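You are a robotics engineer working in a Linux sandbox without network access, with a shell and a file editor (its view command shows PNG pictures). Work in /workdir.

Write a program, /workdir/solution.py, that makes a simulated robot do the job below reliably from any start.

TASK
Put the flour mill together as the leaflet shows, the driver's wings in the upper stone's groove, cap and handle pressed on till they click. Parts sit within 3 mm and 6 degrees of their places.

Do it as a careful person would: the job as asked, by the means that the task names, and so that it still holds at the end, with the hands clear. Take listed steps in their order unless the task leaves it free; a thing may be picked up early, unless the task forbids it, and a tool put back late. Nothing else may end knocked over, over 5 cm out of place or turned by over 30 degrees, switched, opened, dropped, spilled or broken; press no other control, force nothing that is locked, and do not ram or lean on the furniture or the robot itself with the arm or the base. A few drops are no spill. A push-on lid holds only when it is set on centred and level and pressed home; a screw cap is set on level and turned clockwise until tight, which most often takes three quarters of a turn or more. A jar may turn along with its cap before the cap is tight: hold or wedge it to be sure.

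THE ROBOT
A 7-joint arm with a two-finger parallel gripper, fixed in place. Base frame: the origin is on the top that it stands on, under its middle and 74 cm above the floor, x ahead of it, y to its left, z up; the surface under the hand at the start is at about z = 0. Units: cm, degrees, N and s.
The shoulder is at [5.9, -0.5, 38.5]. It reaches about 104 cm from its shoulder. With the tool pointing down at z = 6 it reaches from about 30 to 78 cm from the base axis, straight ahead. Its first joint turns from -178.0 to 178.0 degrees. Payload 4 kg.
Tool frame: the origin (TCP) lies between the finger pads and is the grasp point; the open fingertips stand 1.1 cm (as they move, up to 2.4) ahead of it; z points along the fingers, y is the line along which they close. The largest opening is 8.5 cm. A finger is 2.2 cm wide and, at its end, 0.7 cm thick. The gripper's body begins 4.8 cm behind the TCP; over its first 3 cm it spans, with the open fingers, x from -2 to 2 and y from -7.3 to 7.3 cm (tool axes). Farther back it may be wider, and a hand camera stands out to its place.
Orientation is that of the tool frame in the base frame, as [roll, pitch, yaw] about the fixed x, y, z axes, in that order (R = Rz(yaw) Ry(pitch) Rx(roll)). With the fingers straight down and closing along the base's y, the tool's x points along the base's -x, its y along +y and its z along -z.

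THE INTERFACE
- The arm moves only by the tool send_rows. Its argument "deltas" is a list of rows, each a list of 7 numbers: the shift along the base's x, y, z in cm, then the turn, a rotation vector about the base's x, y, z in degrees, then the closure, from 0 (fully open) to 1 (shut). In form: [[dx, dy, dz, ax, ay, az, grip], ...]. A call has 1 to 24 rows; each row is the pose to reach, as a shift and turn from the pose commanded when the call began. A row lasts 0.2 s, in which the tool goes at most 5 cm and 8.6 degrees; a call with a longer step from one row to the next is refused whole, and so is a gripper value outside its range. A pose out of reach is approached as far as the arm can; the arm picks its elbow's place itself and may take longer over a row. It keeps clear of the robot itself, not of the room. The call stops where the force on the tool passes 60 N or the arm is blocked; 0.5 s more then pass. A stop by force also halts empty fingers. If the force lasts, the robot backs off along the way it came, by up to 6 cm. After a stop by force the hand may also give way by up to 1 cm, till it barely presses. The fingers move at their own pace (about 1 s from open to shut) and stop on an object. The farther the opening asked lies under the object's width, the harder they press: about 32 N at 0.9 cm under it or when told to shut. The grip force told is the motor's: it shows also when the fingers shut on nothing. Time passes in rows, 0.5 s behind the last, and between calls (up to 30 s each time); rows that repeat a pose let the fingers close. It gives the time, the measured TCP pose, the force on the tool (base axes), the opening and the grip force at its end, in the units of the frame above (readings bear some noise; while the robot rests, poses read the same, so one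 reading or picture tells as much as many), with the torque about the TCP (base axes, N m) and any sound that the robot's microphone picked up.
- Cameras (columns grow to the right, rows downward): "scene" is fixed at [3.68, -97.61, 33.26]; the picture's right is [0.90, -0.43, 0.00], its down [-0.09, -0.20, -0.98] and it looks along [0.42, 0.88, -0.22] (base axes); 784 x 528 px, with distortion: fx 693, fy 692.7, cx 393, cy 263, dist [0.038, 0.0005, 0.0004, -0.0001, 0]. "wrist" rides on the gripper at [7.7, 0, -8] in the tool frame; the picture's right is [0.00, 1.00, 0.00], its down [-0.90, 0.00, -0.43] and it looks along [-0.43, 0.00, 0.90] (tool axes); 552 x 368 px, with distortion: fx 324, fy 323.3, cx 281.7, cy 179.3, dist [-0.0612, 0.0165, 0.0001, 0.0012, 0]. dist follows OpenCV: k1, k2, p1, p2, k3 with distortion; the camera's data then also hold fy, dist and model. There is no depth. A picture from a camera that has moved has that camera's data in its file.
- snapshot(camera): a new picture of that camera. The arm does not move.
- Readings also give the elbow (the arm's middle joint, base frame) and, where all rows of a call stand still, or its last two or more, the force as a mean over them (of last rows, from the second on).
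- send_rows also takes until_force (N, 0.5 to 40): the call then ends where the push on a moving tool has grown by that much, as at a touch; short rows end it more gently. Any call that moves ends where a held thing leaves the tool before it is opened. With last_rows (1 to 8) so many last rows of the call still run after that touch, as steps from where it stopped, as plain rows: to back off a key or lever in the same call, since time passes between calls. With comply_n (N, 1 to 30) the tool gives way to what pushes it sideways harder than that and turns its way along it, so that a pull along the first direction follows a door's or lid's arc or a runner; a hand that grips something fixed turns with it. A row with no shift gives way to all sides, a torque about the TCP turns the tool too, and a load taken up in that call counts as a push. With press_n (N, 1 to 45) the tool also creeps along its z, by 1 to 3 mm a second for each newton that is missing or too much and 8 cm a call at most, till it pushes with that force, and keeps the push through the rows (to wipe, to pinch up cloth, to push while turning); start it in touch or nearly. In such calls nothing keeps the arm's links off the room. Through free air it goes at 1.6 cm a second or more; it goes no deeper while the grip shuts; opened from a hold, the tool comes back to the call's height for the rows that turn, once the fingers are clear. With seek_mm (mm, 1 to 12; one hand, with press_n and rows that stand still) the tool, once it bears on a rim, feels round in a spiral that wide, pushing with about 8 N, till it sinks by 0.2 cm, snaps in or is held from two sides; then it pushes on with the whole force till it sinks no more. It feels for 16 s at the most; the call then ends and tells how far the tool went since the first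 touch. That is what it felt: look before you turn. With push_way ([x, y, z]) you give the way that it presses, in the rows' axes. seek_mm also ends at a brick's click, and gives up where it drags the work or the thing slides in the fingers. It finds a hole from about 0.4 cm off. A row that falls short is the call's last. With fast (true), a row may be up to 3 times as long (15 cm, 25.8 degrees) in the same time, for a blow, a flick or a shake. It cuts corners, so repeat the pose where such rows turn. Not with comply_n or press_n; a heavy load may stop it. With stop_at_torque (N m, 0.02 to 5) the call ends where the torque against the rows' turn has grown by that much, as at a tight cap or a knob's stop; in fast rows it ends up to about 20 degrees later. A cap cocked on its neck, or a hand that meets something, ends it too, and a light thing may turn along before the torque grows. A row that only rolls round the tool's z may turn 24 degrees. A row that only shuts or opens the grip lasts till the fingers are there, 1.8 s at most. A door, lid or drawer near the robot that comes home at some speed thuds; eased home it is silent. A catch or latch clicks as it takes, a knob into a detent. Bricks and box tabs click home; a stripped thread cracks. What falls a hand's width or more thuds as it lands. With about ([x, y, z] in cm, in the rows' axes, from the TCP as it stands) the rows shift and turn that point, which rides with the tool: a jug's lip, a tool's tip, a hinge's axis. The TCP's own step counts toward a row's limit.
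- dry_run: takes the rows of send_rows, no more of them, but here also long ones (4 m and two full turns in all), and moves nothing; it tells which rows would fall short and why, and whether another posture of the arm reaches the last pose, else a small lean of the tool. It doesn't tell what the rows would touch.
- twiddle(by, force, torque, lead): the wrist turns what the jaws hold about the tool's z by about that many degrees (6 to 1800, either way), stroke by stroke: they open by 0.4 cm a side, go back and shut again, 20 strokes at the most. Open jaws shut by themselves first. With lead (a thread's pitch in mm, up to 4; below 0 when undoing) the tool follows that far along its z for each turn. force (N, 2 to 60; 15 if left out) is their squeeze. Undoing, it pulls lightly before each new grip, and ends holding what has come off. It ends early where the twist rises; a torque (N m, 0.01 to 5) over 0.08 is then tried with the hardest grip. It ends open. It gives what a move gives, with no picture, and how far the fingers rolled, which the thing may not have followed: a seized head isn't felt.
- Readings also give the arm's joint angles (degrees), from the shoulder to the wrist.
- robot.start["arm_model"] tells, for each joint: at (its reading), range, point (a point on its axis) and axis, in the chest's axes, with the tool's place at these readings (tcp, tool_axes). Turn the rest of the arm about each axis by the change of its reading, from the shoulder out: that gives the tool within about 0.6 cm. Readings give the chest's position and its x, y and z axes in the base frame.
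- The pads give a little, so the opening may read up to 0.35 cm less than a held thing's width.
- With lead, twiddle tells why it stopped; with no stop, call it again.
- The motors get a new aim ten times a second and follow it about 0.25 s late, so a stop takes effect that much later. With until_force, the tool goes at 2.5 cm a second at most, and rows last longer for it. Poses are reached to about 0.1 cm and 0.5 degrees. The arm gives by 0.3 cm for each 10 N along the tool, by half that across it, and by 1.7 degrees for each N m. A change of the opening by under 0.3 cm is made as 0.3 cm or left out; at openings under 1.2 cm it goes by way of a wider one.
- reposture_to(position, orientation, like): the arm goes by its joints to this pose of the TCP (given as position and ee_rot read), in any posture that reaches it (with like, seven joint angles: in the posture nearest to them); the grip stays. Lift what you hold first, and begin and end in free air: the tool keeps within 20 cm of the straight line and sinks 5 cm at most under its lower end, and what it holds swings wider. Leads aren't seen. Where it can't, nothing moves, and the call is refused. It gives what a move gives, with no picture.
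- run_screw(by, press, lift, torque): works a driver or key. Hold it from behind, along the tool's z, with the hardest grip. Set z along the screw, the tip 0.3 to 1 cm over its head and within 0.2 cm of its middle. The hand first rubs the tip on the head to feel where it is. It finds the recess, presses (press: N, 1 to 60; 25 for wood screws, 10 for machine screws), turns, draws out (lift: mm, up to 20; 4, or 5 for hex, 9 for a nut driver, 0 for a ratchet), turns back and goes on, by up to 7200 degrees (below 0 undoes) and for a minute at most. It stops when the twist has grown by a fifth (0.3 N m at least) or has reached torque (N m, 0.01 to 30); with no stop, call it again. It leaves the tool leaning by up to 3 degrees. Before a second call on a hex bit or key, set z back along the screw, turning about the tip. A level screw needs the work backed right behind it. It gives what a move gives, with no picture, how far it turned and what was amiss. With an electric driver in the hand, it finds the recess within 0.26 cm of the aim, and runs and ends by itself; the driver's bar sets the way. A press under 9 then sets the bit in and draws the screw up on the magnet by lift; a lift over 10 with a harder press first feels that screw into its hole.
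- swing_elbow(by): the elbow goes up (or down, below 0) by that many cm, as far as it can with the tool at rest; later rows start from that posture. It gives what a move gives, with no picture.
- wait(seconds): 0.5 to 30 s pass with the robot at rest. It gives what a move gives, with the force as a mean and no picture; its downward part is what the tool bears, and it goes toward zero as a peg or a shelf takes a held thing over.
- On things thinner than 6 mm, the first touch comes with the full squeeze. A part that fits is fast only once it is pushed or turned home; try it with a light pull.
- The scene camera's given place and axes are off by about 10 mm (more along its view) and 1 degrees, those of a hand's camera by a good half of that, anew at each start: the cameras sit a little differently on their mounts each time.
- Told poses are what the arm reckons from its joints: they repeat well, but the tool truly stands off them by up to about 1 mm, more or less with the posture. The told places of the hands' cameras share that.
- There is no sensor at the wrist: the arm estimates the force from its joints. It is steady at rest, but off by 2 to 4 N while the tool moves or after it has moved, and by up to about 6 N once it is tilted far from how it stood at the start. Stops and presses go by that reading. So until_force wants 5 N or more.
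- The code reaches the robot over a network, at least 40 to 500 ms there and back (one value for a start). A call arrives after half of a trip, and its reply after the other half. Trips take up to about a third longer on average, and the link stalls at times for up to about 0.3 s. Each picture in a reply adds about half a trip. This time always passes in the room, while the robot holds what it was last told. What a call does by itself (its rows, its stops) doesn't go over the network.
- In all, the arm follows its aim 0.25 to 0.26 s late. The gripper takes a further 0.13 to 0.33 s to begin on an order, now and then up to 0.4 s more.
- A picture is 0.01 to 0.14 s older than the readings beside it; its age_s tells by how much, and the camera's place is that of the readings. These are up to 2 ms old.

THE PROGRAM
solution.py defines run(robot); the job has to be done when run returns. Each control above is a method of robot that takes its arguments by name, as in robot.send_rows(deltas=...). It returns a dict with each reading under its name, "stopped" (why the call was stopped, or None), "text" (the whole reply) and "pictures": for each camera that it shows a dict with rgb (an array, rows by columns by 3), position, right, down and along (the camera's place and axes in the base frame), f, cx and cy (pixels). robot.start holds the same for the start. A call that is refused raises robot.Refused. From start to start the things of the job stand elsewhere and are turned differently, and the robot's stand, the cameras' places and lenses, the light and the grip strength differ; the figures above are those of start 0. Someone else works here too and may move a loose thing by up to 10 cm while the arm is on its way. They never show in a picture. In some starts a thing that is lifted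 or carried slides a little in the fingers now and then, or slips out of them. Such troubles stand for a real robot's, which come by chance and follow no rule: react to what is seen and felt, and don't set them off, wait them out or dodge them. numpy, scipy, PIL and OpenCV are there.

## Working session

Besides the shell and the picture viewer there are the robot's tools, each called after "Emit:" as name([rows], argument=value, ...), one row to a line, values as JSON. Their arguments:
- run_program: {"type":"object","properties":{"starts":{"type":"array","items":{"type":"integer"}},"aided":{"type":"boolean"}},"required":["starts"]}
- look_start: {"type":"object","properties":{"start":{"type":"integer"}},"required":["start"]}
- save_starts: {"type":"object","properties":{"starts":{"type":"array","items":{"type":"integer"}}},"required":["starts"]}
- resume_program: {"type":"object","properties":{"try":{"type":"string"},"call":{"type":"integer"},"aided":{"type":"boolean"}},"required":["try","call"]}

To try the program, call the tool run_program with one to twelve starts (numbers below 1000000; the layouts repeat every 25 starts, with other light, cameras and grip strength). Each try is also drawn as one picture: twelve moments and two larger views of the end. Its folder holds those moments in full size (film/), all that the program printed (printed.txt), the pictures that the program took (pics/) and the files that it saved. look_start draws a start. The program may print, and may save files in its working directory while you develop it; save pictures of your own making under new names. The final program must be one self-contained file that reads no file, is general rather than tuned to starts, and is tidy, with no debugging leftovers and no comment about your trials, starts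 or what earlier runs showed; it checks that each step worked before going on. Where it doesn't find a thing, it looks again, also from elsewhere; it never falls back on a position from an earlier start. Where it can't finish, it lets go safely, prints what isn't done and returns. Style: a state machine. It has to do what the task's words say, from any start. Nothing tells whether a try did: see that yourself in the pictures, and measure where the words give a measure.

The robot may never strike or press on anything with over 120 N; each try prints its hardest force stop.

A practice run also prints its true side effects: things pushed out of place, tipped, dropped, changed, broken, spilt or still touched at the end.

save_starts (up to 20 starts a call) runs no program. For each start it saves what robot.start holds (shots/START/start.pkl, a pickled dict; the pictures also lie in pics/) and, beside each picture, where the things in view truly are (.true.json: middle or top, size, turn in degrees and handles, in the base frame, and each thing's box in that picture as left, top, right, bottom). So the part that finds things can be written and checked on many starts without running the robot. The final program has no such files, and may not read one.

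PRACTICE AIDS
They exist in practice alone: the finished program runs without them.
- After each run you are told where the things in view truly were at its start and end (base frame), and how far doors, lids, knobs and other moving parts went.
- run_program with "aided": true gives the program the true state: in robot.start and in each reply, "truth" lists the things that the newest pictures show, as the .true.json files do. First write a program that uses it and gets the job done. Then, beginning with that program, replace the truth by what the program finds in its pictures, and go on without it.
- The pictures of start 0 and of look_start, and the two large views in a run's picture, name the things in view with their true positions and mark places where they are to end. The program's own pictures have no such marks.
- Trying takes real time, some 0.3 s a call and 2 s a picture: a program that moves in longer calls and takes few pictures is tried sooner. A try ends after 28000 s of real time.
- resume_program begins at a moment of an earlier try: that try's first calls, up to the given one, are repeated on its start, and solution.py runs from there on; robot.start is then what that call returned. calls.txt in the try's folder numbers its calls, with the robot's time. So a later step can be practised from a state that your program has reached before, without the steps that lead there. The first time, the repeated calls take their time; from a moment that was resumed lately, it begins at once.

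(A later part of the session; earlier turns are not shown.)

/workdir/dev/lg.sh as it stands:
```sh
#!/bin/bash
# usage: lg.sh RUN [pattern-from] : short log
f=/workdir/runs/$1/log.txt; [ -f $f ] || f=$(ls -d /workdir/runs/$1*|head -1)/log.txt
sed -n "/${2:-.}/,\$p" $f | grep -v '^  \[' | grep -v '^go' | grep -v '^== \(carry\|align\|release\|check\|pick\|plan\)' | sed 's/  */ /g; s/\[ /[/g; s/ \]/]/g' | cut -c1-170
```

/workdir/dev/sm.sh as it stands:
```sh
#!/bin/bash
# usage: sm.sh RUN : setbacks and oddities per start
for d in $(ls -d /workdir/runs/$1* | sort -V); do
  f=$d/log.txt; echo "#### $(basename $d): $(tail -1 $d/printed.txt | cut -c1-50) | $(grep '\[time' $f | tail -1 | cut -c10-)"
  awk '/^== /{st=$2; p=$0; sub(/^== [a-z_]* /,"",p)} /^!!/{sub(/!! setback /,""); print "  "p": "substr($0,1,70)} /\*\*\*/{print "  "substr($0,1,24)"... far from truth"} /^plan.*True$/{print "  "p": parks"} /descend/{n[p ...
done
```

Emit:
run_program(starts=[43,69,57,37,46,47,28,29,31,33,34,36], aided=true)

```text
start 43: the program ran to its end; ended at 1992 s after 822 calls; force stops 0; side effects: none; picture: runs/044_start43/film.png
truly, at the start (base frame, cm): flour mill housing middle [53.4, 10.2, 3.5], turned 127.0 degrees; bed stone middle [75.0, 0.2, 2.1], turned 140.0 degrees; runner stone middle [85.5, -11.5, 2.1], turned -77.0 degrees; wooden hoop middle [75.2, -24.7, 3.7], turned 22.0 degrees; flour drawer middle [69.2, -10.7, 2.9], turned -55.0 degrees; spindle middle [23.0, 25.1, 8.8], turned 135.0 degrees; winged driver middle [52.2, 31.3, 2.2], turned 138.0 degrees; short spring middle [47.7, 39.8, 1.6], turned -74.0 degrees; hopper middle [32.7, 21.1, 3.3], turned -39.0 degrees; bearing bar middle [43.9, 29.8, 1.9], turned -33.0 degrees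; mill crank middle [29.1, 36.5, 2.5], turned -25.0 degrees; crank handle middle [39.2, 38.5, 3.3], turned 135.0 degrees; spindle cap middle [42.5, 44.1, 1.0], turned 46.0 degrees; hopper board middle [35.0, 28.6, 1.9], turned 135.0 degrees; flour mill leaflet middle [35.6, -11.1, 13.3], turned 135.0 degrees
truly, at the end (base frame, cm): flour mill housing middle [53.4, 10.2, 3.5], turned 127.0 degrees; wooden hoop middle [52.5, 9.5, 8.9], turned -35.0 degrees; flour drawer middle [57.8, 13.6, 2.7], turned 127.0 degrees; spindle middle [52.5, 9.4, 11.8], turned -144.0 degrees; short spring middle [52.5, 9.5, 13.8], turned 137.0 degrees; hopper middle [52.5, 9.5, 13.3], turned -89.0 degrees; bearing bar middle [52.5, 9.4, 15.8], turned -52.0 degrees; mill crank middle [50.1, 12.6, 18.1], turned 128.0 degrees; crank handle middle [47.5, 15.9, 19.8], turned -85.0 degrees; spindle cap middle [52.6, 9.4, 19.3], turned 42.0 degrees; millstone board middle [74.8, -10.8, 0.5], turned 140.0 degrees; hopper board middle [35.0, 28.6, 1.9], turned 135.0 degrees; flour mill leaflet middle [35.6, -11.1, 13.3], turned 135.0 degrees
truly, parts that move: bakery box front wall turns from 90 (shut) to 0 (open) degrees: 0 at the start, 0 to 0 on the way, 0 at the end
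The mill is put together.

start 69: the program ran to its end; ended at 1856 s after 777 calls; force stops 0; side effects: none; picture: runs/044_start69/film.png
truly, at the start (base frame, cm): flour mill housing middle [45.9, -7.5, 3.5], turned 46.0 degrees; bed stone middle [40.8, -26.8, 2.1], turned 134.0 degrees; runner stone middle [32.4, -37.5, 2.1], turned -56.0 degrees; wooden hoop middle [12.7, -27.3, 3.7], turned 155.0 degrees; flour drawer middle [26.2, -10.6, 2.9], turned 179.0 degrees; spindle middle [60.5, 26.5, 8.8], turned 45.0 degrees; winged driver middle [60.5, 6.7, 2.2], turned 45.0 degrees; short spring middle [70.7, 7.5, 2.6], turned -27.0 degrees; hopper middle [53.7, 14.8, 3.3], turned 45.0 degrees; bearing bar middle [64.9, -3.0, 1.4], turned -90.0 degrees; mill crank middle [70.7, 17.0, 2.5], turned 45.0 degrees; crank handle middle [67.6, 24.1, 2.2], turned 129.0 degrees; spindle cap middle [78.3, 5.7, 1.4], turned 112.0 degrees; flour mill leaflet middle [29.4, 17.8, 13.3], turned 44.0 degrees; hopper board middle [64.0, 14.5, 1.9], turned 45.0 degrees
truly, at the end (base frame, cm): flour mill housing middle [45.9, -7.5, 3.5], turned 46.0 degrees; wooden hoop middle [45.1, -6.6, 8.9], turned 51.0 degrees; flour drawer middle [49.9, -11.3, 2.7], turned 46.0 degrees; spindle middle [45.0, -6.6, 11.8], turned -46.0 degrees; short spring middle [45.1, -6.6, 13.8], turned 73.0 degrees; hopper middle [45.0, -6.6, 13.3], turned -163.0 degrees; bearing bar middle [45.0, -6.6, 15.8], turned -134.0 degrees; mill crank middle [47.9, -3.7, 18.1], turned 44.0 degrees; crank handle middle [50.9, -0.8, 19.8], turned 61.0 degrees; spindle cap middle [45.0, -6.5, 19.3], turned -164.0 degrees; millstone board middle [26.8, -23.1, 0.5], turned 45.0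 degrees; hopper board middle [64.0, 14.5, 1.9], turned 45.0 degrees; flour mill leaflet middle [29.4, 17.8, 13.3], turned 44.0 degrees
The mill is put together.

start 57: the program ran to its end; ended at 1965 s after 807 calls; force stops 0; side effects: none; picture: runs/044_start57/film.png
truly, at the start (base frame, cm): flour mill housing middle [53.3, 11.3, 3.5], turned 131.0 degrees; bed stone middle [76.9, 6.6, 2.1], turned 106.0 degrees; runner stone middle [88.1, -2.1, 2.0], turned 138.0 degrees; wooden hoop middle [71.5, -28.5, 3.3], turned 108.0 degrees; flour drawer middle [62.6, -3.1, 2.9], turned -146.0 degrees; spindle middle [23.0, 25.1, 8.8], turned 135.0 degrees; winged driver middle [42.8, 25.1, 2.2], turned 135.0 degrees; short spring middle [28.3, 34.5, 2.6], turned -44.0 degrees; hopper middle [32.4, 20.2, 3.3], turned -56.0 degrees; bearing bar middle [49.4, 32.7, 1.9], turned 138.0 degrees; mill crank middle [37.3, 34.4, 2.5], turned 48.0 degrees; crank handle middle [44.7, 46.0, 1.2], turned -12.0 degrees; spindle cap middle [39.0, 30.1, 2.0], turned 132.0 degrees; flour mill leaflet middle [34.0, -9.1, 13.3], turned 134.0 degrees
truly, at the end (base frame, cm): flour mill housing middle [53.3, 11.3, 3.5], turned 131.0 degrees; wooden hoop middle [52.4, 10.4, 8.9], turned 131.0 degrees; flour drawer middle [57.5, 14.8, 2.7], turned 131.0 degrees; spindle middle [52.4, 10.4, 11.8], turned 40.0 degrees; short spring middle [52.5, 10.3, 13.8], turned -106.0 degrees; hopper middle [52.4, 10.4, 13.3], turned 77.0 degrees; bearing bar middle [52.5, 10.3, 15.8], turned 130.0 degrees; mill crank middle [49.9, 13.3, 18.1], turned 130.0 degrees; crank handle middle [47.2, 16.5, 19.8], turned 167.0 degrees; spindle cap middle [52.5, 10.3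, 19.3], turned 128.0 degrees; hopper board middle [35.0, 28.6, 1.9], turned 135.0 degrees; millstone board middle [72.5, -8.8, 0.5], turned 135.0 degrees; flour mill leaflet middle [34.0, -9.1, 13.3], turned 134.0 degrees
The mill is put together.

start 37: the program ran to its end; ended at 2179 s after 829 calls; force stops 0; side effects: none; picture: runs/044_start37/film.png
truly, at the start (base frame, cm): flour mill housing middle [52.8, 7.0, 3.5], turned 133.0 degrees; bed stone middle [78.3, -3.4, 2.1], turned -91.0 degrees; runner stone middle [88.6, -14.1, 1.9], turned -65.0 degrees; wooden hoop middle [74.9, -26.4, 3.5], turned -32.0 degrees; flour drawer middle [61.4, -11.4, 2.9], turned 108.0 degrees; spindle middle [23.0, 25.1, 8.8], turned 135.0 degrees; winged driver middle [46.3, 22.4, 2.2], turned 29.0 degrees; short spring middle [29.3, 28.6, 2.6], turned 135.0 degrees; hopper middle [34.6, 18.4, 3.3], turned 135.0 degrees; bearing bar middle [48.4, 35.0, 1.9], turned -50.0 degrees; mill crank middle [30.1, 38.1, 2.5], turned 40.0 degrees; crank handle middle [38.7, 43.1, 2.2], turned -61.0 degrees; spindle cap middle [41.1, 32.7, 2.0], turned 109.0 degrees; hopper board middle [35.0, 28.6, 1.9], turned 135.0 degrees; flour mill leaflet middle [36.5, -12.2, 13.3], turned 137.0 degrees
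truly, at the end (base frame, cm): flour mill housing middle [52.8, 7.0, 3.5], turned 133.0 degrees; runner stone middle [51.9, 6.2, 9.5], turned 134.0 degrees; wooden hoop middle [51.9, 6.2, 8.9], turned -35.0 degrees; flour drawer middle [56.7, 10.9, 2.7], turned 133.0 degrees; spindle middle [51.9, 6.2, 11.8], turned 134.0 degrees; short spring middle [51.9, 6.2, 13.8], turned -82.0 degrees; hopper middle [51.8, 6.1, 13.3], turned -152.0 degrees; bearing bar middle [51.9, 6.1, 15.8], turned -46.0 degrees; mill crank middle [49.2, 9.1, 18.1], turned 134.0 degrees; crank handle middle [46.3, 12.1, 19.8], turned 96.0 degrees; spindle cap middle [51.9, 6.2, 19.3], turned -2.0 degrees; hopper board middle [35.0, 28.6, 1.9], turned 135.0 degrees; flour mill leaflet middle [36.5, -12.2, 13.3], turned 137.0 degrees; millstone board middle [72.2, -9.1, 0.5], turned 134.0 degrees
The mill is put together.

start 46: the program ran to its end; ended at 2003 s after 799 calls; force stops 0; side effects: none; picture: runs/044_start46/film.png
truly, at the start (base frame, cm): flour mill housing middle [52.5, 9.8, 3.5], turned 126.0 degrees; bed stone middle [72.3, 5.1, 2.1], turned 35.0 degrees; runner stone middle [85.0, -5.1, 2.1], turned -31.0 degrees; wooden hoop middle [70.5, -27.9, 3.4], turned 102.0 degrees; flour drawer middle [64.4, -6.0, 2.9], turned 152.0 degrees; spindle middle [23.0, 25.1, 8.8], turned 135.0 degrees; winged driver middle [47.3, 35.1, 2.2], turned -116.0 degrees; short spring middle [39.0, 31.5, 2.6], turned -151.0 degrees; hopper middle [33.7, 17.7, 3.3], turned 132.0 degrees; bearing bar middle [52.7, 29.1, 1.4], turned -130.0 degrees; mill crank middle [27.4, 35.3, 2.5], turned 12.0 degrees; crank handle middle [34.6, 40.4, 2.2], turned 70.0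 degrees; spindle cap middle [37.2, 46.2, 2.0], turned -95.0 degrees; flour mill leaflet middle [36.6, -13.6, 13.3], turned 130.0 degrees; millstone board middle [72.5, -8.8, 0.5], turned 135.0 degrees
truly, at the end (base frame, cm): flour mill housing middle [52.5, 9.8, 3.5], turned 126.0 degrees; wooden hoop middle [51.6, 9.1, 8.9], turned 140.0 degrees; flour drawer middle [56.9, 13.1, 2.7], turned 126.0 degrees; spindle middle [51.5, 9.1, 11.8], turned 126.0 degrees; short spring middle [51.6, 9.1, 13.8], turned -81.0 degrees; hopper middle [51.7, 9.1, 13.3], turned -84.0 degrees; bearing bar middle [51.5, 9.0, 15.8], turned -53.0 degrees; mill crank middle [49.1, 12.3, 18.1], turned 127.0 degrees; crank handle middle [46.6, 15.7, 19.8], turned 97.0 degrees; spindle cap middle [51.5, 9.1, 19.3], turned 81.0 degrees; hopper board middle [35.0, 28.6, 1.9], turned 135.0 degrees; millstone board middle [72.5, -8.8, 0.5], turned 135.0 degrees; flour mill leaflet middle [36.6, -13.6, 13.3], turned 130.0 degrees
The mill is put together.

start 47: the program ran to its end; ended at 2196 s after 960 calls; force stops 0; side effects: none; picture: runs/044_start47/film.png
truly, at the start (base frame, cm): flour mill housing middle [55.7, 2.6, 3.5], turned 137.0 degrees; bed stone middle [78.4, -6.9, 2.1], turned -119.0 degrees; runner stone middle [85.0, -20.3, 2.1], turned 68.0 degrees; wooden hoop middle [68.2, -30.7, 3.7], turned -41.0 degrees; flour drawer middle [64.4, -14.7, 2.9], turned 40.0 degrees; spindle middle [23.0, 18.0, 8.8], turned 135.0 degrees; winged driver middle [29.9, 19.4, 2.2], turned 18.0 degrees; short spring middle [45.3, 35.5, 1.0], turned 134.0 degrees; hopper middle [37.2, 10.0, 3.3], turned -134.0 degrees; bearing bar middle [46.5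, 24.3, 1.9], turned 135.0 degrees; mill crank middle [35.1, 26.5, 2.5], turned 121.0 degrees; crank handle middle [25.9, 27.7, 2.2], turned 10.0 degrees; spindle cap middle [37.0, 37.5, 2.0], turned -15.0 degrees; hopper board middle [35.0, 21.6, 1.9], turned 135.0 degrees
truly, at the end (base frame, cm): flour mill housing middle [55.7, 2.5, 3.5], turned 137.0 degrees; wooden hoop middle [54.9, 1.6, 8.9], turned 37.0 degrees; flour drawer middle [59.5, 6.6, 2.7], turned 137.0 degrees; short spring middle [54.9, 1.7, 13.8], turned -104.0 degrees; hopper middle [54.9, 1.6, 13.3], turned 151.0 degrees; bearing bar middle [54.9, 1.6, 15.8], turned -44.0 degrees; mill crank middle [51.9, 4.5, 18.1], turned 136.0 degrees; crank handle middle [48.9, 7.4, 19.8], turned 137.0 degrees; spindle cap middle [54.8, 1.7, 19.3], turned 39.0 degrees; hopper board middle [35.0, 21.6, 1.9], turned 135.0 degrees; millstone board middle [72.7, -16.2, 0.5], turned 135.0 degrees; flour mill leaflet middle [33.7, -18.9, 13.3], turned 138.0 degrees
The mill is put together.

start 28: the program ran to its end; ended at 1857 s after 798 calls; force stops 0; side effects: none; picture: runs/044_start28/film.png
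truly, at the start (base frame, cm): flour mill housing middle [55.7, 6.2, 3.5], turned 135.0 degrees; bed stone middle [76.5, -4.1, 2.1], turned 145.0 degrees; runner stone middle [87.5, -21.1, 2.1], turned -93.0 degrees; wooden hoop middle [67.3, -29.5, 3.7], turned -44.0 degrees; flour drawer middle [61.9, -10.7, 2.9], turned -55.0 degrees; spindle middle [23.4, 17.4, 8.8], turned 138.0 degrees; winged driver middle [46.2, 17.1, 2.2], turned 162.0 degrees; short spring middle [38.1, 29.2, 2.6], turned -97.0 degrees; hopper middle [35.4, 11.3, 3.3], turned 138.0 degrees; bearing bar middle [42.5, 25.1, 1.9], turned 50.0 degrees; mill crank middle [32.3, 28.1, 2.5], turned 138.0 degrees; crank handle middle [26.0, 26.6, 2.2], turned -160.0 degrees; spindle cap middle [43.0, 36.5, 1.4], turned 73.0 degrees; flour mill leaflet middle [33.1, -17.4, 13.3], turned 136.0 degrees
truly, at the end (base frame, cm): flour mill housing middle [55.7, 6.2, 3.5], turned 135.0 degrees; wooden hoop middle [54.9, 5.3, 8.9], turned 59.0 degrees; flour drawer middle [59.6, 10.1, 2.7], turned 135.0 degrees; spindle middle [54.8, 5.2, 11.8], turned 43.0 degrees; short spring middle [54.9, 5.2, 13.8], turned 24.0 degrees; hopper middle [54.9, 5.3, 13.3], turned 0.0 degrees; bearing bar middle [55.0, 5.3, 15.8], turned -45.0 degrees; mill crank middle [52.0, 8.1, 18.1], turned 134.0 degrees; crank handle middle [49.1, 11.1, 19.8], turned 73.0 degrees; spindle cap middle [54.8, 5.2, 19.3], turned 54.0 degrees; hopper board middle [35.2, 21.6, 1.9], turned 138.0 degrees; millstone board middle [72.5, -15.9, 0.5], turned 135.0 degrees
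The mill is put together.

start 29: the program ran to its end; ended at 2137 s after 910 calls; force stops 0; side effects: none; picture: runs/044_start29/film.png
truly, at the start (base frame, cm): flour mill housing middle [57.0, 8.3, 3.5], turned 132.0 degrees; bed stone middle [77.2, 3.7, 2.1], turned -85.0 degrees; runner stone middle [95.3, -12.1, 1.9], turned 129.0 degrees; wooden hoop middle [76.2, -24.2, 3.7], turned 54.0 degrees; flour drawer middle [66.4, -9.2, 2.9], turned -54.0 degrees; spindle middle [26.5, 21.6, 8.8], turned 135.0 degrees; winged driver middle [45.7, 23.1, 2.2], turned 68.0 degrees; short spring middle [35.4, 26.3, 2.6], turned -6.0 degrees; hopper middle [38.2, 14.9, 3.3], turned 135.0 degrees; bearing bar middle [50.0, 27.8, 1.9], turned 135.0 degrees; mill crank middle [36.0, 31.8, 2.5], turned 135.0 degrees; crank handle middle [41.6, 49.4, 1.2], turned -83.0 degrees; spindle cap middle [30.2, 28.2, 2.0], turned 122.0 degrees; flour mill leaflet middle [38.1, -15.0, 13.3], turned 137.0 degrees; millstone board middle [74.6, -12.0, 0.5], turned 133.0 degrees
truly, at the end (base frame, cm): flour mill housing middle [57.0, 8.3, 3.5], turned 132.0 degrees; runner stone middle [56.1, 7.4, 9.5], turned 133.0 degrees; wooden hoop middle [56.1, 7.4, 8.9], turned -41.0 degrees; flour drawer middle [61.0, 12.1, 2.7], turned 132.0 degrees; spindle middle [56.1, 7.4, 11.8], turned 132.0 degrees; short spring middle [56.2, 7.5, 13.8], turned -35.0 degrees; hopper middle [56.0, 7.4, 13.3], turned -65.0 degrees; bearing bar middle [56.1, 7.4, 15.8], turned -48.0 degrees; mill crank middle [53.5, 10.4, 18.1], turned 131.0 degrees; crank handle middle [50.7, 13.5, 19.8], turned 138.0 degrees; spindle cap middle [56.1, 7.4, 19.3], turned 176.0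 degrees; hopper board middle [38.5, 25.1, 1.9], turned 135.0 degrees; millstone board middle [74.6, -12.0, 0.5], turned 133.0 degrees; flour mill leaflet middle [38.1, -15.0, 13.3], turned 137.0 degrees
The mill is put together.

start 31: the program ran to its end; ended at 2330 s after 873 calls; force stops 0; side effects: none; picture: runs/044_start31/film.png
truly, at the start (base frame, cm): flour mill housing middle [53.8, 2.9, 3.5], turned 135.0 degrees; bed stone middle [72.4, -3.1, 2.1], turned -56.0 degrees; runner stone middle [90.4, -16.1, 2.1], turned 7.0 degrees; wooden hoop middle [76.8, -25.3, 3.7], turned 157.0 degrees; flour drawer middle [60.9, -12.6, 2.9], turned 89.0 degrees; spindle middle [23.0, 18.0, 8.8], turned 135.0 degrees; winged driver middle [42.8, 18.0, 2.2], turned 135.0 degrees; short spring middle [28.2, 27.6, 2.6], turned -75.0 degrees; hopper middle [34.6, 11.3, 3.3], turned 135.0 degrees; bearing bar middle [49.5, 21.0, 1.4], turned 141.0 degrees; mill crank middle [40.9, 39.3, 2.1], turned 164.0 degrees; crank handle middle [45.7, 34.7, 1.6], turned 102.0 degrees; spindle cap middle [33.9, 32.4, 2.0], turned 89.0 degrees; flour mill leaflet middle [38.7, -22.6, 13.3], turned 134.0 degrees; hopper board middle [35.0, 21.6, 1.9], turned 135.0 degrees; millstone board middle [73.6, -14.7, 0.5], turned 129.0 degrees
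truly, at the end (base frame, cm): flour mill housing middle [53.8, 2.9, 3.5], turned 135.0 degrees; wooden hoop middle [52.9, 2.0, 8.9], turned -177.0 degrees; flour drawer middle [60.9, -12.6, 2.9], turned 89.0 degrees; spindle middle [52.8, 1.9, 11.8], turned 50.0 degrees; short spring middle [52.7, 1.8, 13.8], turned -66.0 degrees; hopper middle [52.9, 1.9, 13.3], turned -1.0 degrees; bearing bar middle [52.8, 1.7, 15.8], turned 137.0 degrees; mill crank middle [49.0, 3.8, 18.6], turned 149.0 degrees; crank handle middle [45.7, 34.6, 1.6], turned 101.0 degrees; spindle cap middle [33.9, 32.4, 2.0], turned 89.0 degrees
Not done: crank, cap, handle, drawer (crank: it has been tried too often).

start 33: the program ran to its end; ended at 1929 s after 811 calls; force stops 0; side effects: none; picture: runs/044_start33/film.png
truly, at the start (base frame, cm): flour mill housing middle [58.1, 7.8, 3.5], turned 137.0 degrees; bed stone middle [74.3, 0.2, 2.1], turned 135.0 degrees; runner stone middle [90.4, -9.7, 2.1], turned 136.0 degrees; wooden hoop middle [81.2, -26.9, 3.7], turned -124.0 degrees; flour drawer middle [63.1, -12.9, 2.9], turned -117.0 degrees; spindle middle [26.5, 21.6, 8.8], turned 135.0 degrees; winged driver middle [48.4, 19.5, 2.2], turned 105.0 degrees; short spring middle [40.2, 25.1, 2.6], turned 32.0 degrees; hopper middle [38.2, 14.9, 3.3], turned 135.0 degrees; bearing bar middle [53.9, 30.3, 1.9], turned -51.0 degrees; mill crank middle [36.0, 31.8, 2.5], turned 135.0 degrees; crank handle middle [43.2, 43.2, 1.7], turned 93.0 degrees; spindle cap middle [45.7, 38.6, 2.0], turned -116.0 degrees; hopper board middle [38.5, 25.1, 1.9], turned 135.0 degrees
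truly, at the end (base frame, cm): flour mill housing middle [58.1, 7.8, 3.5], turned 137.0 degrees; wooden hoop middle [57.4, 6.9, 8.9], turned 74.0 degrees; flour drawer middle [61.9, 11.9, 2.7], turned 137.0 degrees; spindle middle [57.3, 6.9, 11.8], turned 136.0 degrees; short spring middle [57.3, 6.9, 13.8], turned 52.0 degrees; hopper middle [57.3, 7.0, 13.3], turned 63.0 degrees; bearing bar middle [57.3, 6.9, 15.8], turned 136.0 degrees; mill crank middle [54.3, 9.7, 18.1], turned 136.0 degrees; crank handle middle [51.3, 12.5, 19.8], turned 90.0 degrees; spindle cap middle [57.2, 6.9, 19.3], turned -66.0 degrees; hopper board middle [38.5, 25.1, 1.9], turned 135.0 degrees; flour mill leaflet middle [36.1, -12.6, 13.3], turned 133.0 degrees; millstone board middle [76.5, -14.0, 0.5], turned 136.0 degrees
The mill is put together.

start 34: the program ran to its end; ended at 1996 s after 834 calls; force stops 0; side effects: none; picture: runs/044_start34/film.png
truly, at the start (base frame, cm): flour mill housing middle [51.2, 10.3, 3.5], turned 138.0 degrees; bed stone middle [76.0, 4.5, 2.1], turned 31.0 degrees; runner stone middle [92.4, -8.8, 1.9], turned 29.0 degrees; wooden hoop middle [74.9, -17.5, 3.7], turned -137.0 degrees; flour drawer middle [62.2, -7.3, 2.9], turned 134.0 degrees; spindle middle [23.0, 25.1, 8.8], turned 135.0 degrees; winged driver middle [42.8, 30.3, 2.2], turned 151.0 degrees; short spring middle [33.1, 29.0, 2.6], turned -17.0 degrees; hopper middle [34.6, 18.4, 3.3], turned 135.0 degrees; bearing bar middle [53.7, 28.0, 1.4], turned -30.0 degrees; mill crank middle [27.5, 34.6, 2.5], turned 73.0 degrees; crank handle middle [39.6, 41.1, 2.2], turned -40.0 degrees; spindle cap middle [40.4, 47.0, 1.0], turned 97.0 degrees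; flour mill leaflet middle [36.6, -12.5, 13.3], turned 132.0 degrees; hopper board middle [35.0, 28.6, 1.9], turned 135.0 degrees; millstone board middle [71.9, -8.4, 0.5], turned 134.0 degrees
truly, at the end (base frame, cm): flour mill housing middle [51.3, 10.3, 3.5], turned 138.0 degrees; wooden hoop middle [50.5, 9.3, 8.9], turned 180.0 degrees; flour drawer middle [54.9, 14.4, 2.7], turned 138.0 degrees; short spring middle [50.5, 9.4, 13.8], turned 62.0 degrees; hopper middle [50.4, 9.4, 13.3], turned -145.0 degrees; bearing bar middle [50.5, 9.2, 15.8], turned 137.0 degrees; mill crank middle [47.5, 12.1, 18.1], turned 137.0 degrees; crank handle middle [44.5, 15.0, 19.8], turned 78.0 degrees; spindle cap middle [50.4, 9.3, 19.3], turned -26.0 degrees; hopper board middle [35.0, 28.6, 1.9], turned 135.0 degrees; flour mill leaflet middle [36.6, -12.5, 13.3], turned 132.0 degrees; millstone board middle [71.9, -8.4, 0.5], turned 134.0 degrees
The mill is put together.

start 36: the program ran to its end; ended at 2221 s after 930 calls; force stops 0; side effects: none; picture: runs/044_start36/film.png
truly, at the start (base frame, cm): flour mill housing middle [52.4, -11.3, 3.5], turned 45.0 degrees; bed stone middle [44.5, -33.7, 2.1], turned -116.0 degrees; runner stone middle [25.6, -42.5, 2.1], turned -170.0 degrees; wooden hoop middle [17.9, -25.0, 3.6], turned 133.0 degrees; flour drawer middle [32.2, -16.5, 2.9], turned 112.0 degrees; spindle middle [67.5, 19.4, 8.8], turned 45.0 degrees; winged driver middle [67.7, 14.6, 2.2], turned -136.0 degrees; short spring middle [71.1, 13.1, 2.6], turned 45.0 degrees; hopper middle [59.3, 5.4, 3.3], turned -36.0 degrees; bearing bar middle [71.2, -6.4, 1.9], turned -15.0 degrees; mill crank middle [77.8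, 9.9, 2.5], turned 45.0 degrees; crank handle middle [74.9, 17.3, 2.2], turned -178.0 degrees; spindle cap middle [85.7, -1.7, 1.0], turned -168.0 degrees; flour mill leaflet middle [36.2, 14.2, 13.3], turned 51.0 degrees; hopper board middle [71.1, 7.4, 1.9], turned 45.0 degrees
truly, at the end (base frame, cm): flour mill housing middle [52.4, -11.4, 3.5], turned 45.0 degrees; wooden hoop middle [51.5, -10.4, 8.9], turned 138.0 degrees; flour drawer middle [56.2, -15.3, 2.7], turned 45.0 degrees; spindle middle [51.5, -10.4, 11.8], turned -47.0 degrees; short spring middle [51.5, -10.4, 13.8], turned 60.0 degrees; hopper middle [51.6, -10.5, 13.3], turned 25.0 degrees; bearing bar middle [51.6, -10.5, 15.8], turned 45.0 degrees; mill crank middle [54.3, -7.6, 18.1], turned 44.0 degrees; crank handle middle [57.3, -4.8, 19.8], turned 102.0 degrees; spindle cap middle [51.4, -10.4, 19.3], turned -93.0 degrees; millstone board middle [33.2, -31.2, 0.5], turned 48.0 degrees; hopper board middle [71.1, 7.4, 1.9], turned 45.0 degrees; flour mill leaflet middle [36.2, 14.2, 13.3], turned 51.0 degrees
The mill is put together.
```

```bash
cd /workdir && dev/sm.sh 044 && python dev/t54.py 044
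```

```text
#### 044_start28: The mill is put together. | 07:14:30 cpu 404 sim 1833 send_rows 1525 wait 123 snapshot 80 swing_elbow 44
  handle: carry stopped on the way: stopped in row 23: the arm was blocked (fore
  nudge handle
#### 044_start29: The mill is put together. | 07:19:16 cpu 451 sim 2113 send_rows 1715 wait 125 snapshot 87 swing_elbow 59
  runner stone: parks
  hoop: pick it did not come up with the fingers
  hoop: carry stopped on the way: stopped in row 12: the held thing left the t
  cap: pick it did not come up with the fingers
  drawer: carry stopped on the way: stopped in row 7: the held thing left the to
#### 044_start31: Not done: crank, cap, handle, drawer (crank: it ha | 07:23:32 cpu 649 sim 2310 send_rows 1648 swing_elbow 42 wait 141 snapshot 109
  nudge runner stone
  crank: insert it is not in the fingers
  check 0.32 [0.63 1.72] a... far from truth
  crank: pick the fingers did not close on it
  check 0.36 [0.66 1.73] a... far from truth
  crank: pick the fingers did not close on it
  check 0.32 [0.73 1.78] a... far from truth
  crank: pick the fingers did not close on it
  check 0.19 [0.48 3.66] a... far from truth
  seek crank 0.45 at [ 39.... far from truth
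  measure crank 0.49 at [ ... far from truth
  measure crank 0.52 at [ ... far from truth
  measure crank 0.49 at [ ... far from truth
  measure crank 0.47 at [ ... far from truth
#### 044_start33: The mill is put together. | 07:15:34 cpu 395 sim 1900 send_rows 1627 wait 116 snapshot 82 swing_elbow 39
  handle: parks
#### 044_start34: The mill is put together. | 07:16:46 cpu 418 sim 1971 send_rows 1608 wait 116 snapshot 86 swing_elbow 45
  driver: carry stopped on the way: stopped in row 5: the held thing left the to
  measure driver 0.15 at [... far from truth
  hopper: carry stopped on the way: stopped in row 7: the held thing left the to
#### 044_start36: The mill is put together. | 07:23:30 cpu 492 sim 2200 send_rows 1779 swing_elbow 48 wait 139 snapshot 96
  spring: carry stopped on the way: stopped in row 10: the held thing left the t
  measure spring 0.07 at [... far from truth
      2   spring: parks
  handle: parks
  nudge handle
  pecks spring:3
#### 044_start37: The mill is put together. | 07:17:50 cpu 407 sim 2146 send_rows 1633 wait 140 snapshot 111 swing_elbow 40
  nudge runner stone
  driver: pick it has moved
  measure driver 0.1 at [4... far from truth
#### 044_start43: The mill is put together. | 07:16:38 cpu 428 sim 1968 send_rows 1584 wait 133 snapshot 96 swing_elbow 39
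  crank: carry stopped on the way: stopped in row 11: the held thing left the t
  cap: pick it did not come up with the fingers
  nudge bar
#### 044_start46: The mill is put together. | 07:16:37 cpu 397 sim 1975 send_rows 1642 wait 138 snapshot 99 swing_elbow 28
  nudge bar
  nudge cap
#### 044_start47: The mill is put together. | 07:24:43 cpu 433 sim 2175 send_rows 1968 wait 155 snapshot 101 swing_elbow 58 reposture_to 1
  handle: carry stopped on the way: stopped in row 10: the held thing left the t
  measure handle 0.03 at [... far from truth
  handle: !! untangle [-9.2, 31.4, -27.6, 101.8, 18.0, 51.1, 93.5]
  check 0.1 [0.89 0.69] at... far from truth
  handle: parks
  nudge bar
  pecks driver:3 handle:4
#### 044_start57: The mill is put together. | 07:19:24 cpu 445 sim 1936 send_rows 1608 swing_elbow 48 wait 118 snapshot 93
  drawer: parks
#### 044_start69: The mill is put together. | 07:13:33 cpu 421 sim 1829 send_rows 1541 wait 116 snapshot 85 swing_elbow 29
  drawer: parks
  pecks drawer:3
044_start28 The mill |bed 0.09 |run 0.09 -2 |sp 0.12 -2 |dr 0.02 -2 |spr 0.14 |hoop 0.09 |hop 0.09 |bar 0.18 +0
044_start29 The mill |bed 0.05 |run 0.07 +1 |sp 0.07 +0 |dr 0.07 +1 |spr 0.13 |hoop 0.07 |hop 0.10 |bar 0.07 +0
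044_start31 it has b |bed 0.02 |run 0.16 +0 |sp 0.16 +5 |dr 0.16 +0 |spr 0.31 |hoop 0.02 |hop 0.12 |bar 0.34 +2
044_start33 The mill |bed 0.13 |run 0.17 +1 |sp 0.05 -1 |dr 0.05 +1 |spr 0.05 |hoop 0.15 |hop 0.13 |bar 0.05 -1
044_start34 The mill |bed 0.08 |run 0.08 +0 |sp 0.10 -2 |dr 0.08 -1 |spr 0.05 |hoop 0.08 |hop 0.07 |bar 0.17 -1
044_start36 The mill |bed 0.12 |run 0.14 +1 |sp 0.12 -2 |dr 0.12 +0 |spr 0.12 |hoop 0.12 |hop 0.09 |bar 0.09 +0
044_start37 The mill |bed 0.05 |run 0.05 +1 |sp 0.05 +1 |dr 0.05 +0 |spr 0.05 |hoop 0.05 |hop 0.10 |bar 0.05 +1
044_start43 The mill |bed 0.05 |run 0.11 +0 |sp 0.11 -1 |dr 0.11 -1 |spr 0.11 |hoop 0.11 |hop 0.11 |bar 0.11 +1
044_start46 The mill |bed 0.12 |run 0.12 +0 |sp 0.04 +0 |dr 0.04 +0 |spr 0.12 |hoop 0.12 |hop 0.21 |bar 0.07 +1
044_start47 The mill |bed 0.13 |run 0.13 -1 |sp 0.13 -3 |dr 0.13 -2 |spr 0.13 |hoop 0.05 |hop 0.05 |bar 0.05 -1
044_start57 The mill |bed 0.10 |run 0.23 -1 |sp 0.09 -1 |dr 0.19 -1 |spr 0.23 |hoop 0.09 |hop 0.09 |bar 0.23 -1
044_start69 The mill |bed 0.10 |run 0.10 +0 |sp 0.03 -2 |dr 0.03 +0 |spr 0.10 |hoop 0.10 |hop 0.03 |bar 0.03 +0
```

```bash
cd /workdir && dev/lg.sh 044_start31 '== locate bar' | head -150
```

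```text
== locate bar
measure crank 0.53 at [40.84 39.28 2.18] yaw 163.6 tilt 13.5 ERR [-0.06 -0.02 0.08] y-0.4 t0
plan 4.0 [8.2 0. 3.67] 0.24 [52.6 51.39 4.81 1.69 13.38 21.66] 2.78 0.12 [10.68 41.79 20.29 -0.01 -0.01 34.3] 2.78 False
before pick [0.43] [0.02 -0.01 0.01 0.01 -0.04 -0.07]
gripped 0.79 0.78 [-0.06 -0.03 -0.]
held 0.43 [0.02 0.02 -0.12 0.25 -1.14 0.69] at [50.06 4.93 24.33] yaw 137.6 tilt 1.1 ERR [-0.04 -0.07 0.03] y0.6 t0
held 0.53 [-0.12 -0.14 0.03 -7.5 7.01 1.44] at [49.98 4.78 22.37] yaw 138.6 tilt 10.4 ERR [-0.12 -0.22 0.07] y1.6 t9
held 0.51 [0.02 0.01 0.02 -0.89 0.95 -0.12] at [50.06 4.83 22.44] yaw 136.7 tilt 1.2 ERR [-0.14 -0.17 0.04] y1.7 t-9
guide [0.16] [0.05 -0.04 0. 0.13 0.18 -0.04] at [52.98 2.06 11.79] yaw 136.9 tilt 0.3 ERR [0.08 -0.04 -0.01] y0.9 t-1
== insert crank
 descend False -0.11 [0. 0. 0. 0. 0. 0.] [-1.8 2.1 7.1] 0
!! setback insert it is not in the fingers
== recover crank
mill [0.43] at [53.8 2.83 3.52] yaw 135.0 tilt 0.0 ERR [-0. -0.07 0.02] y0.0 t0
spindle [-0. -0.12 3.97 2.44 -0.29 1.51] at [53.26 2.24 11.78] yaw 136.5 tilt 2.4 ERR [0.26 0.24 -0.02] y-0.5 t2
check 0.32 [0.63 1.72] at [49.71 4.69 19.57] yaw 137.6 tilt 3.7 ERR [-0.39 -0.21 0.87] y6.6 t-11 ***
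plan 4.0 [8.2 0. 3.67] 0.13 [10.46 41.17 21.63 0.17 -3.67 37.18] 2.78 0.12 [10.66 41.82 20.29 -0.01 -0.01 34.38] 2.78 False
before pick [0.31] [0.01 0. 0. -0.01 -0. 0.31]
gripped 0.0 0.78 [-0.1 -0. -0.02]
!! setback pick the fingers did not close on it
== recover crank
mill [0.4] at [53.77 2.83 3.52] yaw 135.0 tilt 0.0 ERR [-0.03 -0.07 0.02] y0.0 t0
spindle [-0. -0.12 3.97 2.47 0.76 1.57] at [53.13 2.34 11.78] yaw 136.6 tilt 2.6 ERR [0.13 0.34 -0.02] y-0.4 t3
check 0.36 [0.66 1.73] at [49.71 4.64 19.47] yaw 137.5 tilt 4.9 ERR [-0.39 -0.26 0.77] y6.5 t-10 ***
plan 4.0 [8.2 0. 3.67] 0.41 [10.42 41.12 21.46 -0.2 -4.93 -142.79] 2.78 0.47 [10.67 41.81 20.29 -0.01 -0.01 -145.67] 2.78 False
before pick [0.37] [0.01 0.05 0.01 0.01 -0.03 -0.11]
gripped 0.0 0.78 [0.03 0.04 0.02]
!! setback pick the fingers did not close on it
== recover crank
mill [0.42] at [53.77 2.82 3.52] yaw 135.0 tilt 0.0 ERR [-0.03 -0.08 0.02] y0.0 t0
spindle [-0. -0.12 3.97 2.89 -0.04 1.39] at [53.25 2.3 11.78] yaw 136.4 tilt 2.9 ERR [0.35 0.3 -0.02] y-0.6 t3
check 0.32 [0.73 1.78] at [49.62 4.77 19.39] yaw 137.2 tilt 6.9 ERR [-0.38 -0.33 0.79] y6.2 t-10 ***
plan 4.7 [2.9 0. 2.77] 0.03 [5.16 44.46 20.79 0.27 -6.86 -47.73] 3.55 1.17 [5.08 45.01 19.39 -0.01 -0.01 -50.08] 3.55 False
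before pick [0.28] [-0.05 -0.01 0. -0.01 -0.01 -0.02]
gripped 0.0 1.55 [-0.05 0.18 0.11]
!! setback pick the fingers did not close on it
== recover crank
mill [0.42] at [53.75 2.83 3.52] yaw 135.0 tilt 0.0 ERR [-0.05 -0.07 0.02] y0.0 t0
spindle [-0. -0.12 3.97 1.53 -0.02 1.06] at [53.1 2.17 11.79] yaw 136.1 tilt 1.5 ERR [0.3 0.27 -0.01] y-3.9 t-0
check 0.19 [0.48 3.66] at [50.21 4.87 21.71] yaw 138.0 tilt 0.7 ERR [1.21 1.07 3.11] y-11.0 t-17 ***
seek crank 0.45 at [39.79 -12.07 1.04] yaw -45.7 tilt 91.0 ERR [-9.21 -15.87 -17.56] y165.3 t73 ***
measure crank 0.49 at [39.52 -12.32 1.05] yaw 134.1 tilt 79.7 ERR [-9.48 -16.12 -17.55] y-14.9 t62 ***
== make_room crank
== locate crank
measure crank 0.52 at [38.15 -10.63 0.97] yaw 134.3 tilt 91.3 ERR [-10.85 -14.43 -17.63] y-14.7 t73 ***
== make_room crank
== locate crank
measure crank 0.49 at [38.01 -10.68 0.84] yaw 134.0 tilt 89.2 ERR [-10.99 -14.48 -17.76] y-15.0 t71 ***
== make_room crank
== locate crank
measure crank 0.47 at [37.94 -10.71 0.88] yaw 134.1 tilt 84.5 ERR [-11.06 -14.51 -17.72] y-14.9 t66 ***
== make_room crank
== locate crank
measure crank 0.43 at [38.11 -10.64 1.2] yaw 140.4 tilt 78.1 ERR [-10.89 -14.44 -17.4] y-8.6 t60 ***
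seek crank 0.14 at [56.15 3.16 11.87] yaw 32.4 tilt 146.1 ERR [7.15 -0.64 -6.73] y-116.6 t128 ***
seek crank 0.36 at [85.33 7.9 1.24] yaw -44.5 tilt 68.4 ERR [36.33 4.1 -17.36] y166.5 t50 ***
measure crank 0.29 at [86.02 7.48 1.39] yaw -45.0 tilt 80.2 ERR [37.02 3.68 -17.21] y166.0 t62 ***
seek crank 0.33 at [85.02 -52.38 1.06] yaw 41.7 tilt 88.8 ERR [36.02 -56.18 -17.54] y-107.3 t71 ***
measure crank 0.33 at [84.63 -52.97 1.03] yaw 44.7 tilt 76.8 ERR [35.63 -56.77 -17.57] y-104.3 t59 ***
seek crank 0.36 at [67.61 -67.35 2.88] yaw 56.0 tilt 51.8 ERR [18.61 -71.15 -15.72] y-93.0 t34 ***
measure crank 0.37 at [68.95 -68.32 1.65] yaw -135.4 tilt 75.2 ERR [19.95 -72.12 -16.95] y75.6 t57 ***
== make_room crank
!! setback make_room it has been tried too often
== give_up crank
```

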